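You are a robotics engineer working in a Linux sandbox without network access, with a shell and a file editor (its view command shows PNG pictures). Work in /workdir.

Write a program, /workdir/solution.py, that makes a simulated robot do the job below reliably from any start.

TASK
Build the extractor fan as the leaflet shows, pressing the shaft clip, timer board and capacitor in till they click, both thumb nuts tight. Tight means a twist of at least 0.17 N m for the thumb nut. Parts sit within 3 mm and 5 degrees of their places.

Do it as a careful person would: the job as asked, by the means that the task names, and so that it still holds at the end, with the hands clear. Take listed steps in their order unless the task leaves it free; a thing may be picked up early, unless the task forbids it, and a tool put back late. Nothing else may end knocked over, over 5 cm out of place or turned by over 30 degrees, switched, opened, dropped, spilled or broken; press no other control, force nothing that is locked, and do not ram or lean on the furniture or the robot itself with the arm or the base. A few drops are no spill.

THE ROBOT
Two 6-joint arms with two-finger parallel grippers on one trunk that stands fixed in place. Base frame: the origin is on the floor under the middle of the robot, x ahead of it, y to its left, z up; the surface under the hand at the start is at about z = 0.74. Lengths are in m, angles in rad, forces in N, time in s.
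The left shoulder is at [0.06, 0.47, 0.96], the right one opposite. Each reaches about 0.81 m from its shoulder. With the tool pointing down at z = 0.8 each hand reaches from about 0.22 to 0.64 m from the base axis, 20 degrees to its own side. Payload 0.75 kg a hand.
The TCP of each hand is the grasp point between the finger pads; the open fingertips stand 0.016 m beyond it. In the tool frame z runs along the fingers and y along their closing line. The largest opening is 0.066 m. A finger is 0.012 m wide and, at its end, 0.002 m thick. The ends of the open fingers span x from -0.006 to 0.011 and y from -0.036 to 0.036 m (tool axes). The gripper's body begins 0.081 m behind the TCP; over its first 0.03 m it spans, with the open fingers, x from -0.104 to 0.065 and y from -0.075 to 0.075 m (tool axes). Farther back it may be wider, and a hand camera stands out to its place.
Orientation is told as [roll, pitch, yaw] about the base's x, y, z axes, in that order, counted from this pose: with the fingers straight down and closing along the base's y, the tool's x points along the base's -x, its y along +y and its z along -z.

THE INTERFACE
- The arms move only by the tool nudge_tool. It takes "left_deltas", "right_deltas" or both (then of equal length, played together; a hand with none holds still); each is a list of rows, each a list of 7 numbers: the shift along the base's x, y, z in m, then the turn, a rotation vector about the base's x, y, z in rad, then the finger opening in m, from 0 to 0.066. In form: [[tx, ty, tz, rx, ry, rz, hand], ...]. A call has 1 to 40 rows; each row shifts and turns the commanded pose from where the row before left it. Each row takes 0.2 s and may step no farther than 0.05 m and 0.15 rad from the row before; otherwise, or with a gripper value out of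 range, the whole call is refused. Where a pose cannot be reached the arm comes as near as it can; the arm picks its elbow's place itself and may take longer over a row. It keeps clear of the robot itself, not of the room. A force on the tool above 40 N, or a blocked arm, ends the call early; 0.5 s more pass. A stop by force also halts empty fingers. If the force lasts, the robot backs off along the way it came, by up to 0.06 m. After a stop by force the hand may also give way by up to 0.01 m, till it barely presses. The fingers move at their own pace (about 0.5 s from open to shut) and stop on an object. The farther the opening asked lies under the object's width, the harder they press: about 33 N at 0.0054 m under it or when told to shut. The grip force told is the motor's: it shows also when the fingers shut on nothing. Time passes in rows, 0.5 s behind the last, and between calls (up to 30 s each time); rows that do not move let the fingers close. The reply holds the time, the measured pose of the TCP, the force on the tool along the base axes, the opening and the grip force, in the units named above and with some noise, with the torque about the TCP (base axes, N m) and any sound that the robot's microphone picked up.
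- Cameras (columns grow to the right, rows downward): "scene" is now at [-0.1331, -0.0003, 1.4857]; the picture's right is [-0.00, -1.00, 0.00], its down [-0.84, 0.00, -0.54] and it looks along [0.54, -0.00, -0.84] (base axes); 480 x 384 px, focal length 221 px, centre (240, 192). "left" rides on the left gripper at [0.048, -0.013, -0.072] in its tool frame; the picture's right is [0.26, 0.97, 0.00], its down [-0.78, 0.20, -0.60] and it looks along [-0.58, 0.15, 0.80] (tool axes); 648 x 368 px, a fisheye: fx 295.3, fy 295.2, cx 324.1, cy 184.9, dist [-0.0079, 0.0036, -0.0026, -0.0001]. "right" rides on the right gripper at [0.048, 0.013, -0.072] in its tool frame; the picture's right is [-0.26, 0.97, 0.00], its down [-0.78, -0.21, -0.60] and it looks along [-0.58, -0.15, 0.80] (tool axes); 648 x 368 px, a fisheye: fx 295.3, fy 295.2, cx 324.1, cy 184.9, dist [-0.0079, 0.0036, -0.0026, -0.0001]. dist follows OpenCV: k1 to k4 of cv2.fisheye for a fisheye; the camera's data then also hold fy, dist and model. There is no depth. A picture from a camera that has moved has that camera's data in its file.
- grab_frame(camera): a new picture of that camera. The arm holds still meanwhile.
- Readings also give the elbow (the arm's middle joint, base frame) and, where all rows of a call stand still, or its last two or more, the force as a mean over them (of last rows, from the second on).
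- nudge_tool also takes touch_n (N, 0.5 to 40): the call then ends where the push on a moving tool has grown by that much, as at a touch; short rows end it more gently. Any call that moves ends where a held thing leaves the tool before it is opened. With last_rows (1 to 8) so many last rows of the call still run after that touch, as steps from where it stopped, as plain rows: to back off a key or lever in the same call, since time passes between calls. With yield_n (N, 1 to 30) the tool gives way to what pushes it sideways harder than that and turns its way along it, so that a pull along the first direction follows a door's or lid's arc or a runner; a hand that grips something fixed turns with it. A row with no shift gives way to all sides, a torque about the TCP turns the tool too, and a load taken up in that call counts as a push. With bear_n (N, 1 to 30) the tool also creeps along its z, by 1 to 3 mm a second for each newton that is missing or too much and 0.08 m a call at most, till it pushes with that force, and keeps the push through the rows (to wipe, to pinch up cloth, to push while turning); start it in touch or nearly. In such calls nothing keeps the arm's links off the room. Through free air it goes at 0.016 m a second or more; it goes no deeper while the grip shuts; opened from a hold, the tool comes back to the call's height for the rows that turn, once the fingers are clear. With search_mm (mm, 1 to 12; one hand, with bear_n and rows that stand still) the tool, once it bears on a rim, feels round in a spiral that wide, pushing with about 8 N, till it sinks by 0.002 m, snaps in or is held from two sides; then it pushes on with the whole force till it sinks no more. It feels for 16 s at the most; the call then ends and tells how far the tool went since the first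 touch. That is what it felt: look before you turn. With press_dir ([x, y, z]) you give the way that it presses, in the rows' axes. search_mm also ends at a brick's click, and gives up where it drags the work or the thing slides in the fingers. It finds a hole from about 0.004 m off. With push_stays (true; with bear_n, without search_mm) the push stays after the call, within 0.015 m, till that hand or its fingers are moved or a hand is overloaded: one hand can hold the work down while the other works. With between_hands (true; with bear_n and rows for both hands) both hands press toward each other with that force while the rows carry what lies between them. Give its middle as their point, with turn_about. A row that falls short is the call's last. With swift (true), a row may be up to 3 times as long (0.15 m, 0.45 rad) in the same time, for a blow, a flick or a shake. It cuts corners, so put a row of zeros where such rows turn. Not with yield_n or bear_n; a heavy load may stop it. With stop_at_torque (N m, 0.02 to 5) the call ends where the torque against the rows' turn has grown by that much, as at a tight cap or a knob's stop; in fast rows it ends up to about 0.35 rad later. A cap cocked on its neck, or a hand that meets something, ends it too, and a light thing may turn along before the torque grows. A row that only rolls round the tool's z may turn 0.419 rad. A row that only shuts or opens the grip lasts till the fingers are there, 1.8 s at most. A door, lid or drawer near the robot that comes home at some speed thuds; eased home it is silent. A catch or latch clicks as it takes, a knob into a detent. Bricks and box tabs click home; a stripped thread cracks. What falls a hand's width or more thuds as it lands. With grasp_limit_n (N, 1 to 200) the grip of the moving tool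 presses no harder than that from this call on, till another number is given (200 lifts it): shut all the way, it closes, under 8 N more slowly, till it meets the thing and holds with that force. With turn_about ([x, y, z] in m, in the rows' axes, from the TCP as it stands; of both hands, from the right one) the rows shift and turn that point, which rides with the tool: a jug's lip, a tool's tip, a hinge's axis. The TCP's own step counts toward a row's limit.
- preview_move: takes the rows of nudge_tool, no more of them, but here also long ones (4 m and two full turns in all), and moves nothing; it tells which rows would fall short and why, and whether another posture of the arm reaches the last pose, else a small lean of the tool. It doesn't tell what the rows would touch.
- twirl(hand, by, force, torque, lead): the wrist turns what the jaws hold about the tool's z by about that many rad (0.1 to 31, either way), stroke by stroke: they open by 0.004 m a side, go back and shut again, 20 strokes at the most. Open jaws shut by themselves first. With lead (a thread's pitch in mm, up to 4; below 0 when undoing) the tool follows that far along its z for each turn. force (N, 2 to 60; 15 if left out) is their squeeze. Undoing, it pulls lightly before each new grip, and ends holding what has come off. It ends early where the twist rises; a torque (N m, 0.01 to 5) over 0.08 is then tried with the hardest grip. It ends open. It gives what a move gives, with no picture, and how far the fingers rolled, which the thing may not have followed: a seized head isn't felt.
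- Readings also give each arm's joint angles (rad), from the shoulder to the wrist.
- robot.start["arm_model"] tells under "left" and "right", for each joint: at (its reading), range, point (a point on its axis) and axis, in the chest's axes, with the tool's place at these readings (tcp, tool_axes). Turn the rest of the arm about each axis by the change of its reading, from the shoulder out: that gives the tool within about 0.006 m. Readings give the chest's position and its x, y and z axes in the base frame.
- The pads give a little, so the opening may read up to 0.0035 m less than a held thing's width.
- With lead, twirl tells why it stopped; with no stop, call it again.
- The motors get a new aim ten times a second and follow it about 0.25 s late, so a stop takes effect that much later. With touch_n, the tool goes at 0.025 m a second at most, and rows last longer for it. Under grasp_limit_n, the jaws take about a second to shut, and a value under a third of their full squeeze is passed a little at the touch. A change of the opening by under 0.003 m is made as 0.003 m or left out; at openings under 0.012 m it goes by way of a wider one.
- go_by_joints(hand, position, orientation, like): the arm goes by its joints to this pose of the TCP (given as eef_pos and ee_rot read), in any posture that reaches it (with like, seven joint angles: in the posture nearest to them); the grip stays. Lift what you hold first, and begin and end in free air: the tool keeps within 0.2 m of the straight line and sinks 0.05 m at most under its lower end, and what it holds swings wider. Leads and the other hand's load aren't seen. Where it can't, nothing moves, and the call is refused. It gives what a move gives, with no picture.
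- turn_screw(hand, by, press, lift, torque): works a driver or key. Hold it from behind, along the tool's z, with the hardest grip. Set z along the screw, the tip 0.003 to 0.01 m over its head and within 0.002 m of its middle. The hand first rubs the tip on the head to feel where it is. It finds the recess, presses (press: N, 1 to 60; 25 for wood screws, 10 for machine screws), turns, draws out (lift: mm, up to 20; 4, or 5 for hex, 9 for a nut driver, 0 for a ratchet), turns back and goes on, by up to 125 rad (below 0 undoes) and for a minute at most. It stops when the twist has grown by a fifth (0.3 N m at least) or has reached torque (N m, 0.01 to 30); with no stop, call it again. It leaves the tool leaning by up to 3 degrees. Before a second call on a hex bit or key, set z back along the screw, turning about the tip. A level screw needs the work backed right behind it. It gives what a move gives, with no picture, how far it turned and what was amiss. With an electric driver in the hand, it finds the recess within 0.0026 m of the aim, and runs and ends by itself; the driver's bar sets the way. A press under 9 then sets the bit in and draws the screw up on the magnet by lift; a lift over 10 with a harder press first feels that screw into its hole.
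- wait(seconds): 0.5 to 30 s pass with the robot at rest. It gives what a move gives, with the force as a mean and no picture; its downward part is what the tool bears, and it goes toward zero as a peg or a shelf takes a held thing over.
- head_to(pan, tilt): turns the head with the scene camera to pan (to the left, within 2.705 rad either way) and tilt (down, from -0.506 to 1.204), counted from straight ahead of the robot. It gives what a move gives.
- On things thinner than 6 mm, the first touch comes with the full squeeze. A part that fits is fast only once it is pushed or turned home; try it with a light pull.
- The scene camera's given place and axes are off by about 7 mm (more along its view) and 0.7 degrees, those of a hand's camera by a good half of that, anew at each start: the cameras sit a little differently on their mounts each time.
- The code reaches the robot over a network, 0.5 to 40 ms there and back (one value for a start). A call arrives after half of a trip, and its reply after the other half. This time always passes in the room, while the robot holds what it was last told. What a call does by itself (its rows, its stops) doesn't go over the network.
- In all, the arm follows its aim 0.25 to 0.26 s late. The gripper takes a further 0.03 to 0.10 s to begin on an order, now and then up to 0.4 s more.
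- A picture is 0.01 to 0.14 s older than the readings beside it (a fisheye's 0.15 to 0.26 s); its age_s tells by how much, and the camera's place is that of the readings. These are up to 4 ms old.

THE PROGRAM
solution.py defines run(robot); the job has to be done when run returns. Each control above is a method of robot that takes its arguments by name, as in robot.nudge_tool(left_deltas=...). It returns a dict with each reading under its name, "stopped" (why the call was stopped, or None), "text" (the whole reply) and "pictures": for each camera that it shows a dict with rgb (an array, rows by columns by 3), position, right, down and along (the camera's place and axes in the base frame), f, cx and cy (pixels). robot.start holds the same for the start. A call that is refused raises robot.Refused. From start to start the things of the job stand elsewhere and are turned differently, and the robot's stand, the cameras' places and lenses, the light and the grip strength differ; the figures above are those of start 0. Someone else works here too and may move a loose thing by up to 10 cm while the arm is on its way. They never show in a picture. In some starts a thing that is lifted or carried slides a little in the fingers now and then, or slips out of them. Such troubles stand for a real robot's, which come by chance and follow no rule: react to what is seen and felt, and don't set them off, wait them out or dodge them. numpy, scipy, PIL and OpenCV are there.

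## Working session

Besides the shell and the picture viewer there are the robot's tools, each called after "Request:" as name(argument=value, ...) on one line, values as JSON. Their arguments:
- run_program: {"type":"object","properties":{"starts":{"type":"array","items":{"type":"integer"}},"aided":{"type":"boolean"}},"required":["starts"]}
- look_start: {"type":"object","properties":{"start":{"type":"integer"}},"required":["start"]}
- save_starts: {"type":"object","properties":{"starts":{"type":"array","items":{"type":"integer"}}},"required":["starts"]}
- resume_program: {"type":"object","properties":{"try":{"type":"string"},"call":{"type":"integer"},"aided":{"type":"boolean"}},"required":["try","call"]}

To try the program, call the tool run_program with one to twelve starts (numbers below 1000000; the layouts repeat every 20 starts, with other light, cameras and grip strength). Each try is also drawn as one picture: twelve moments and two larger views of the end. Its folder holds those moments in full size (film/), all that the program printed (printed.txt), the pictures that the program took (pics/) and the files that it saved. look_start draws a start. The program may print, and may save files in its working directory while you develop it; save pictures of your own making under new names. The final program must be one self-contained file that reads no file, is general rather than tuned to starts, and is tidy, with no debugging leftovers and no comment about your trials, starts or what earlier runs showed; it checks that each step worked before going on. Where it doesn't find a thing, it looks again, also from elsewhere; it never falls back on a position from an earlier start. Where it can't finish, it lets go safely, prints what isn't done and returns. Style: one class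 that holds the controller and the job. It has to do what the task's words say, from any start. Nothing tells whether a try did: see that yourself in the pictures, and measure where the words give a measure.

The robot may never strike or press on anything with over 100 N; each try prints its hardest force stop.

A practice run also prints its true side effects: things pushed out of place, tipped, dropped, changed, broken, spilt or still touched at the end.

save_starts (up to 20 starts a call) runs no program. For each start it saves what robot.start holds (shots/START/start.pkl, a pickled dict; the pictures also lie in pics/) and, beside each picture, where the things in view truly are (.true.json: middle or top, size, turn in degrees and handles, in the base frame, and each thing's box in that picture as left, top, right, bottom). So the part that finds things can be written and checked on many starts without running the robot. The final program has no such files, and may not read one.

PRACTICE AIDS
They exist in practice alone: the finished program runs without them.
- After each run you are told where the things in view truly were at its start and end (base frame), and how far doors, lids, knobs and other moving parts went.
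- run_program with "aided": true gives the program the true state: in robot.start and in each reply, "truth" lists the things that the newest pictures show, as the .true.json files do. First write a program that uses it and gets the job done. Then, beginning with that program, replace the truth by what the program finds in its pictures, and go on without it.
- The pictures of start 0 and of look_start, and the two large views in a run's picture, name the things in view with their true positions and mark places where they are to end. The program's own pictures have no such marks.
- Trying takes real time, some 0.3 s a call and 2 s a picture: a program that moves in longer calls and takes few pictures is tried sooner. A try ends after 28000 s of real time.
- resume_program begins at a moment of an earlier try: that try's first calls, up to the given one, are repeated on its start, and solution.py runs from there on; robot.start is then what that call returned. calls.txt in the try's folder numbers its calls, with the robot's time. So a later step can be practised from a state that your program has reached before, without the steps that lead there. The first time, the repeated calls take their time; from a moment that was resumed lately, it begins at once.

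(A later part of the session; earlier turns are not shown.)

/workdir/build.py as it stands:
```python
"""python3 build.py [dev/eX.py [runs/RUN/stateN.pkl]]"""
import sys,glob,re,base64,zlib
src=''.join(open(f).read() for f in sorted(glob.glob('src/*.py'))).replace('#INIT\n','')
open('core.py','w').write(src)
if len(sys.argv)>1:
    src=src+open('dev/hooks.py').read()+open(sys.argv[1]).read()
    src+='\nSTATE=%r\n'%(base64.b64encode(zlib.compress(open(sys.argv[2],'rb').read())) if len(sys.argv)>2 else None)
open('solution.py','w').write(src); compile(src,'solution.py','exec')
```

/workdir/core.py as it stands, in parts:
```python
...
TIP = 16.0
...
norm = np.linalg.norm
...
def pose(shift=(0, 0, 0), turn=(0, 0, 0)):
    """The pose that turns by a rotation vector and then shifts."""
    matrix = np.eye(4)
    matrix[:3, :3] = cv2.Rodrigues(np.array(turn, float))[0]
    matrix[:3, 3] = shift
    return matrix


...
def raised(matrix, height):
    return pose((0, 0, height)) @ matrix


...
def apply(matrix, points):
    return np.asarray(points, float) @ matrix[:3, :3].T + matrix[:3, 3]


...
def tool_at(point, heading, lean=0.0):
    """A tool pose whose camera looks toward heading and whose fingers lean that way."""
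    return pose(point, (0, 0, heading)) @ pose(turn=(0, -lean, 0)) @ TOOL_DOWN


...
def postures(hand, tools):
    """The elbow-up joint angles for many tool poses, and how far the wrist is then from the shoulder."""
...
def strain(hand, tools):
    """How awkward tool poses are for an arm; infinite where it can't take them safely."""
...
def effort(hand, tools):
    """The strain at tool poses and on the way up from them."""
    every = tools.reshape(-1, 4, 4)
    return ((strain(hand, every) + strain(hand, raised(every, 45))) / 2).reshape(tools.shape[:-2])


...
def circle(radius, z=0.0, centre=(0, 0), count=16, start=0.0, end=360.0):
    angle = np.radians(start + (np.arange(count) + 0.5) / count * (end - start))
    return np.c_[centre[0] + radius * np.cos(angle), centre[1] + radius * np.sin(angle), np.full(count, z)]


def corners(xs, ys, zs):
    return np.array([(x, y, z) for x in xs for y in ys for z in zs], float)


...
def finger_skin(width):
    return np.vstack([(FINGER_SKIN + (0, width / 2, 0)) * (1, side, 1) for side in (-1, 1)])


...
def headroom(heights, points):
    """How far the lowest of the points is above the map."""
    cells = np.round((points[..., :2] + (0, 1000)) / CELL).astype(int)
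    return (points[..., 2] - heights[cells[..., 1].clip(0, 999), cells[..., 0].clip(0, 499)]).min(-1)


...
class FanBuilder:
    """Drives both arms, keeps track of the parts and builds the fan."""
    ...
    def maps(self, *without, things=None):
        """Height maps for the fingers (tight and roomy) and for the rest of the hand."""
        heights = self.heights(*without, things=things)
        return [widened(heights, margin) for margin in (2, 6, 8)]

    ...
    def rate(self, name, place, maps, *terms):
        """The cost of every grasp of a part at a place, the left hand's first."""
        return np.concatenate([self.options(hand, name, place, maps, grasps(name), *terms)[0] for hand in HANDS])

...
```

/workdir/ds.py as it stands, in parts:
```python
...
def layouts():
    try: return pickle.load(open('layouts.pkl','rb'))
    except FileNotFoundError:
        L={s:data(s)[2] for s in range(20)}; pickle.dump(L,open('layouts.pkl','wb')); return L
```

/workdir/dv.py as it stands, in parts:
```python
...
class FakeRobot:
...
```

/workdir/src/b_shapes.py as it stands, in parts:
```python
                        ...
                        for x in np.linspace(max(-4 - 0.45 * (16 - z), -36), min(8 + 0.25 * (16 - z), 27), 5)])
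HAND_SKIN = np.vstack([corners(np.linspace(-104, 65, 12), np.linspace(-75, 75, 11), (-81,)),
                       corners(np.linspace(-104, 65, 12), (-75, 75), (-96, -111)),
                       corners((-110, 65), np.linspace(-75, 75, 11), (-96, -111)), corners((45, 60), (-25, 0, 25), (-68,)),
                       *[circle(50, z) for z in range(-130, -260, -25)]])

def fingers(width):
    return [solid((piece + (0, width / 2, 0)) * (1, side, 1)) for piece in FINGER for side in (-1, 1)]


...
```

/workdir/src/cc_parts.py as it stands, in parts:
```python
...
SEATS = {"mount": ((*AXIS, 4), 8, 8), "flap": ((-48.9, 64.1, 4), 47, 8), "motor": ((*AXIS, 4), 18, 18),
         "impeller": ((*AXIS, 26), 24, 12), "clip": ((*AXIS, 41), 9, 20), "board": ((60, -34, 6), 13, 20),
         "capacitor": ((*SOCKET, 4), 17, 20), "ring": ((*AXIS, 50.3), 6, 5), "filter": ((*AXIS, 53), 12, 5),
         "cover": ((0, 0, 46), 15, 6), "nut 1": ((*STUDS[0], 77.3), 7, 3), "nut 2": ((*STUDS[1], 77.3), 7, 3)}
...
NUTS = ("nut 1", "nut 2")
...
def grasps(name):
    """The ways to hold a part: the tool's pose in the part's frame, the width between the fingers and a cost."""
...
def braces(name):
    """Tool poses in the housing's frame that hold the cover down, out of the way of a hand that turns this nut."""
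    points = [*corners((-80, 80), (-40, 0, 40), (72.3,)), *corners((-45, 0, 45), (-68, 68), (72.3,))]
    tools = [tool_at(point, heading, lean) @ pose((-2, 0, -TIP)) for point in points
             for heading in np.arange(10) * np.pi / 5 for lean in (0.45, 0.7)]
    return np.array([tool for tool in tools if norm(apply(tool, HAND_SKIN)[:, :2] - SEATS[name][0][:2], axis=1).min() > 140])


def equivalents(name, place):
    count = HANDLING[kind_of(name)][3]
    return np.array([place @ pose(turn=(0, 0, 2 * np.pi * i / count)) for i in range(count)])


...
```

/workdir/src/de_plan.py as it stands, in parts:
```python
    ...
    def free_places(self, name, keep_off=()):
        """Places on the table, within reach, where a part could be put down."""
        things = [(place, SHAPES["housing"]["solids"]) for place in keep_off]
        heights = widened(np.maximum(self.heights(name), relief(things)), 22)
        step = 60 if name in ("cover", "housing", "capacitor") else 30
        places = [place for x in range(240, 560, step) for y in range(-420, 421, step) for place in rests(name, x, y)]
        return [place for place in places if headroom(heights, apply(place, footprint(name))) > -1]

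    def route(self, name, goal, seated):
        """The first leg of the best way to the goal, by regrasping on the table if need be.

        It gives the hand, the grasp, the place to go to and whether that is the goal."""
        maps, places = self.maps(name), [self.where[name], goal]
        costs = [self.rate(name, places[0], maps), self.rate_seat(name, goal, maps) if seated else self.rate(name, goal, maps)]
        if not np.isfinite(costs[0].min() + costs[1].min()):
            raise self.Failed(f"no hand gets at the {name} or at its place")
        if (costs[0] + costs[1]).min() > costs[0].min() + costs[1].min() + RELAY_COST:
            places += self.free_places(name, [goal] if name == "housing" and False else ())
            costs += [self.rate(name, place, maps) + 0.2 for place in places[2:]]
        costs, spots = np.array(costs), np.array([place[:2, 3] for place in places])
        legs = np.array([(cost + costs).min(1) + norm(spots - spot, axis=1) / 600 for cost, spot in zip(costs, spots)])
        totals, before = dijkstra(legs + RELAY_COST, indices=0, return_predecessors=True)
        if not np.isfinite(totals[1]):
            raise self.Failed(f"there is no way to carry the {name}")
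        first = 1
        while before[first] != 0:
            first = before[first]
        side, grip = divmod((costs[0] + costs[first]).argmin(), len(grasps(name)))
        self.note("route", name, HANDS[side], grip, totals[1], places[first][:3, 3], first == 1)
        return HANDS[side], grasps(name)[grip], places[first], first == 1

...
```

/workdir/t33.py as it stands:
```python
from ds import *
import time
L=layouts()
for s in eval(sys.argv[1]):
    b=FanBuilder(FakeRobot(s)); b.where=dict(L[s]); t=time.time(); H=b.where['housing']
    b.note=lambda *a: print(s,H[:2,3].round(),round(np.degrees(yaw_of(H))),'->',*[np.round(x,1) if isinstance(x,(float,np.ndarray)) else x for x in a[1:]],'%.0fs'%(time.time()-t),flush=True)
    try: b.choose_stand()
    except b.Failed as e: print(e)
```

View /workdir/pics/m.png

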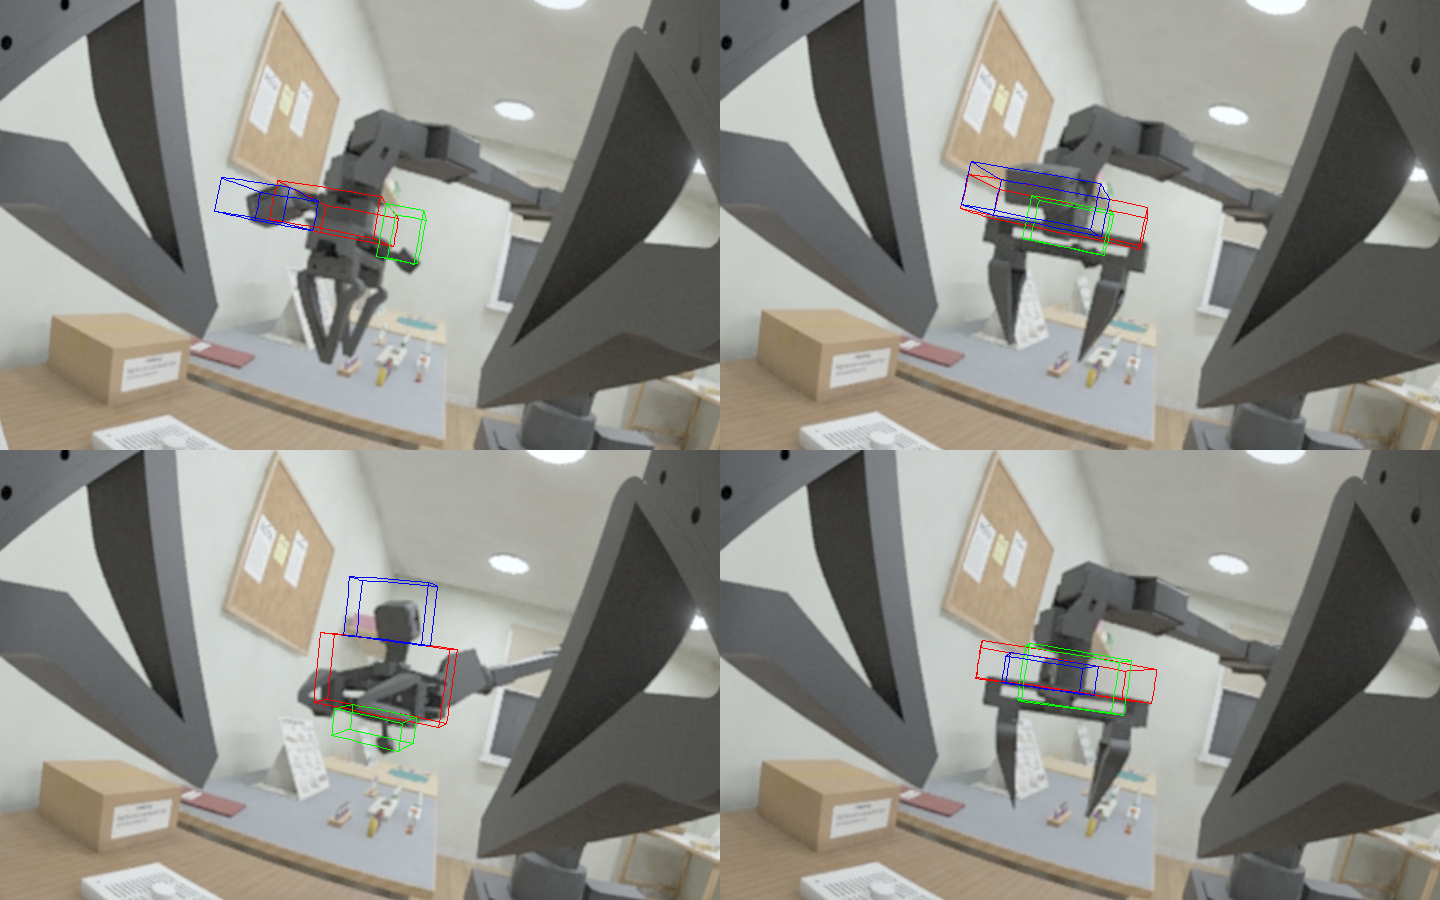

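```bash
cd /workdir
python3 - <<'E'
p='/workdir/src/b_shapes.py'; s=open(p).read()
a=s.index("HAND_SKIN = "); b=s.index("def fingers(width)")
s=s[:a]+'''HAND_SKIN = np.vstack([corners(np.linspace(-38, 32, 6), np.linspace(-77, 77, 11), (-79, -96)),
                       corners(np.linspace(-110, 65, 13), np.linspace(-30, 30, 5), (-81, -96, -111)),
                       corners((45, 60), (-25, 0, 25), (-68,)), *[circle(50, z) for z in range(-130, -260, -25)]])


'''+s[b:]
open(p,'w').write(s)
p='/workdir/src/cc_parts.py'; s=open(p).read()
s=s.replace('''    return np.array([tool for tool in tools if norm(apply(tool, HAND_SKIN)[:, :2] - SEATS[name][0][:2], axis=1).min() > 140])''',
'''    return np.array([tool for tool in tools if norm(apply(tool, HAND_SKIN)[:, :2] - SEATS[name][0][:2], axis=1).min() > 132])''')
open(p,'w').write(s)
p='/workdir/src/de_plan.py'; s=open(p).read()
s=s.replace('''self.free_places(name, [goal] if name == "housing" and False else ())''','self.free_places(name)')
open(p,'w').write(s)
E
python3 build.py && python3 -c "
from dv import *
print([len(braces(n)) for n in NUTS])" && (python3 t33.py "range(0,10)" > /tmp/o1.txt 2>&1 & python3 t33.py "range(10,20)" > /tmp/o2.txt 2>&1; wait; cat /tmp/o1.txt /tmp/o2.txt | cut -c1-200)
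```

```text
[10, 10]
0 [639. 124.] 81 -> [295.  30.] -90.0 ['motor'] 15.0 [ inf 18.3 15.8 15.  15.1 15.3 15.5 16.1 16.1 16.  18.6 16.2] 3s
1 [400. 131.] -175 -> [295.  30.] 180.0 [] 20.4 [ inf 20.4 20.7 20.8 20.7 21.8 21.9 22.4 22.6 22.7 22.3 24.2] 3s
2 [570.  80.] 173 -> [315.  90.] -15.0 ['motor'] 14.2 [ inf 15.  14.2 14.4 15.8 15.2 15.1 15.9 17.3 16.4  inf 17. ] 3s
3 [544.   8.] 1 -> [315. -30.] 0.0 [] 16.0 [ inf 16.8 18.3 18.2 16.  18.2 17.7 17.  17.  17.  16.7 19.1] 3s
4 [457. 137.] -99 -> [295.  30.] 180.0 [] 18.3 [ inf 18.3 18.6 18.5 18.6 19.2 19.3 18.9 19.6 19.2 19.1 19.6] 3s
5 [503. 130.] -83 -> [295.  90.] 180.0 ['clip'] 22.4 [ inf 22.4 24.8 22.9 23.  23.  23.1 22.9 22.7 26.  24.9 26.4] 3s
6 [569.  51.] 171 -> [295.  30.] 0.0 ['motor'] 20.3 [ inf 20.3 21.5 24.6 24.8 25.2 24.9 23.8 25.7 25.7 23.8 23.7] 3s
7 [599. 193.] -110 -> [295.  30.] 180.0 [] 14.3 [ inf 14.3 14.4 16.1 14.7 17.8 15.2 16.  15.4 18.8 20.6 20.3] 3s
8 [401. 264.] -180 -> [315. 150.] 15.0 ['nut 1'] 24.3 [ inf 24.3 35.1 38.8 33.3] 2s
9 [538.  61.] -93 -> [315. -60.] -90.0 ['filter'] 15.4 [ inf 15.4 18.4 19.1 18.3 23.  18.  23.2 16.8 17.3 18.2 16.8] 3s
10 [604. 174.] 72 -> [315. 120.] 15.0 [] 18.6 [ inf 18.6 20.1 20.7 21.1 21.6 22.6 42.3] 2s
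11 [520. 210.] 15 -> [520.  209.9] 15.0 [] inf [inf inf inf inf inf inf inf inf inf inf inf inf inf inf inf inf inf inf inf inf inf inf inf inf inf inf inf inf inf inf inf inf inf inf inf inf inf inf 
there is no place for the housing at which the hands can fit every part
12 [385.  77.] 102 -> [295.  60.] 180.0 [] 13.1 [ inf 13.9 13.4 13.1 13.4 14.4 14.5 13.2 15.4 16.5 13.9 14.6] 3s
13 [592.  85.] -7 -> [295.  60.] 180.0 ['impeller', 'capacitor'] 18.8 [ inf 18.8  inf 19.5 20.6 20.  19.3  inf 20.   inf 20.7 21.6] 3s
14 [418. 330.] 2 -> [295.  60.] 180.0 [] 11.3 [ inf 11.8 11.3 11.9 11.7 13.2 16.2 15.8 16.2 14.7 14.5 16.1] 3s
15 [500. 198.] -90 -> [315. 120.] -165.0 ['motor'] 25.5 [ inf 25.5 26.3 26.8 26.3 26.6 27.  26.1 27.8 28.5  inf 30.3] 3s
16 [365. 134.] 88 -> [295.  30.] 180.0 ['mount'] 12.1 [ inf 13.  12.1 12.3 13.  13.1 13.  14.4 14.3 14.  13.9 15. ] 3s
17 [392.  39.] -178 -> [391.6  39.5] -178.0 [] 16.1 [16.1 19.5 18.2 17.4 20.3 22.1 17.8 17.4 21.9 21.6 22.1 21.8] 3s
18 [516. 113.] -90 -> [295.  90.] 180.0 ['nut 2'] 19.9 [ inf 19.9 21.5 21.8 22.3 22.5 24.  24.9 23.2 24.2 24.  24.3] 3s
19 [360. 162.] -90 -> [295.  30.] 180.0 [] 15.5 [ inf 15.5 15.7 16.  16.8 17.6 18.6 17.8 17.7 19.5 18.9 20.3] 3s
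```

```bash
cd /workdir && python3 - <<'E'
p='/workdir/src/cc_parts.py'; s=open(p).read()
s=s.replace('''    points = [*corners((-80, 80), (-40, 0, 40), (72.3,)), *corners((-45, 0, 45), (-68, 68), (72.3,))]
    tools = [tool_at(point, heading, lean) @ pose((-2, 0, -TIP)) for point in points
             for heading in np.arange(10) * np.pi / 5 for lean in (0.45, 0.7)]''','''    points = [(side * x, side * y, 72.3) for x, y in ((80, 25), (80, -20), (78, -64), (20, -68), (-35, -68)) for side in (-1, 1)]
    tools = [tool_at(point, heading, lean) @ pose((-2, 0, -TIP)) for point in points
             for heading in np.arange(12) * np.pi / 6 for lean in (0.55, 0.85)]''')
open(p,'w').write(s)
E
python3 build.py && cat > t36.py <<'E'
from ds import *
L=layouts(); print([len(braces(n)) for n in NUTS])
b=FanBuilder(FakeRobot(11)); W=b.where=dict(L[11]); n='capacitor'; m=b.maps(n,'flap','board','housing','clip')
for i in (76,90):
    tools=equivalents(n,W[n])@grasps(n)[i][0]
    for T in tools[np.abs(tools[:,2,1])<0.14]:
        print(i,effort('right',T[None]),strain('right',T[None]),postures('right',np.array([T,raised(T,45)])),[headroom(h,apply(T,p)) for h,p in zip(m,(finger_skin(66),finger_skin(66),HAND_SKIN))])
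print(b.rate(n,W[n],m).min())
E
python3 t36.py;  python3 t33.py "(8,10,15,1,5,6)" | cut -c1-200
```

```text
[18, 18]
76 [inf] [inf] (array([[0.44, 1.78, 0.2 , 2.11, 2.2 , 1.52],
       [0.44, 1.73, 0.2 , 2.14, 2.18, 1.58]]), array([858.56, 841.85])) [np.float64(-66.94365276681378), np.float64(-79.35482213611965), np.float64(-344.53964888484757)]
76 [1.02] [1.41] (array([[ 0.56,  1.18,  0.85,  0.9 ,  0.36, -1.09],
       [ 0.56,  1.08,  0.9 ,  0.79,  0.39, -0.97]]), array([573.31, 569.03])) [np.float64(4.077966626405669), np.float64(2.897506048875698), np.float64(-11.483016426757217)]
90 [1.13] [1.49] (array([[0.56, 1.18, 0.87, 0.93, 0.35, 2.01],
       [0.56, 1.08, 0.92, 0.82, 0.38, 2.14]]), array([571.45, 566.91])) [np.float64(-6.558622994405027), np.float64(-7.602849539215526), np.float64(-46.031997942286694)]
90 [inf] [inf] (array([[ 0.43,  1.78,  0.2 ,  2.12,  2.2 , -1.61],
       [ 0.43,  1.73,  0.2 ,  2.15,  2.18, -1.56]]), array([858.42, 841.88])) [np.float64(-56.699512969926445), np.float64(-69.1106823392322), np.float64(-341.38760587042066)]
inf
8 [401. 264.] -180 -> [355. 210.] -45.0 [] 20.9 [ inf 20.9 21.4 21.3 22.1 23.9 27.2 24.3 24.1 28.4 35.1 38.7] 3s
10 [604. 174.] 72 -> [315. 120.] 15.0 [] 18.5 [ inf 18.5 19.8 19.9 20.  21.1 20.6 22.4 20.9 21.  21.4 22.5] 3s
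15 [500. 198.] -90 -> [315. 120.] -165.0 ['motor'] 25.4 [ inf 25.4 26.2 26.1 26.4 26.8 26.9 25.9 27.6 28.4  inf 27.8] 3s
1 [400. 131.] -175 -> [295.  30.] 180.0 [] 20.2 [ inf 20.2 20.7 20.8 21.  21.6 21.8 22.5 22.6 22.9 22.3 24.2] 3s
5 [503. 130.] -83 -> [295.  90.] 180.0 ['clip'] 22.2 [ inf 22.2 24.9 22.9 23.1 23.1 23.  22.8 24.9 26.2 26.3 25.9] 3s
6 [569.  51.] 171 -> [295.  30.] 0.0 ['motor'] 20.1 [ inf 20.1 21.5 24.4 24.8 23.3 25.2 25.8 23.7 24.9 25.9 25.6] 3s
```

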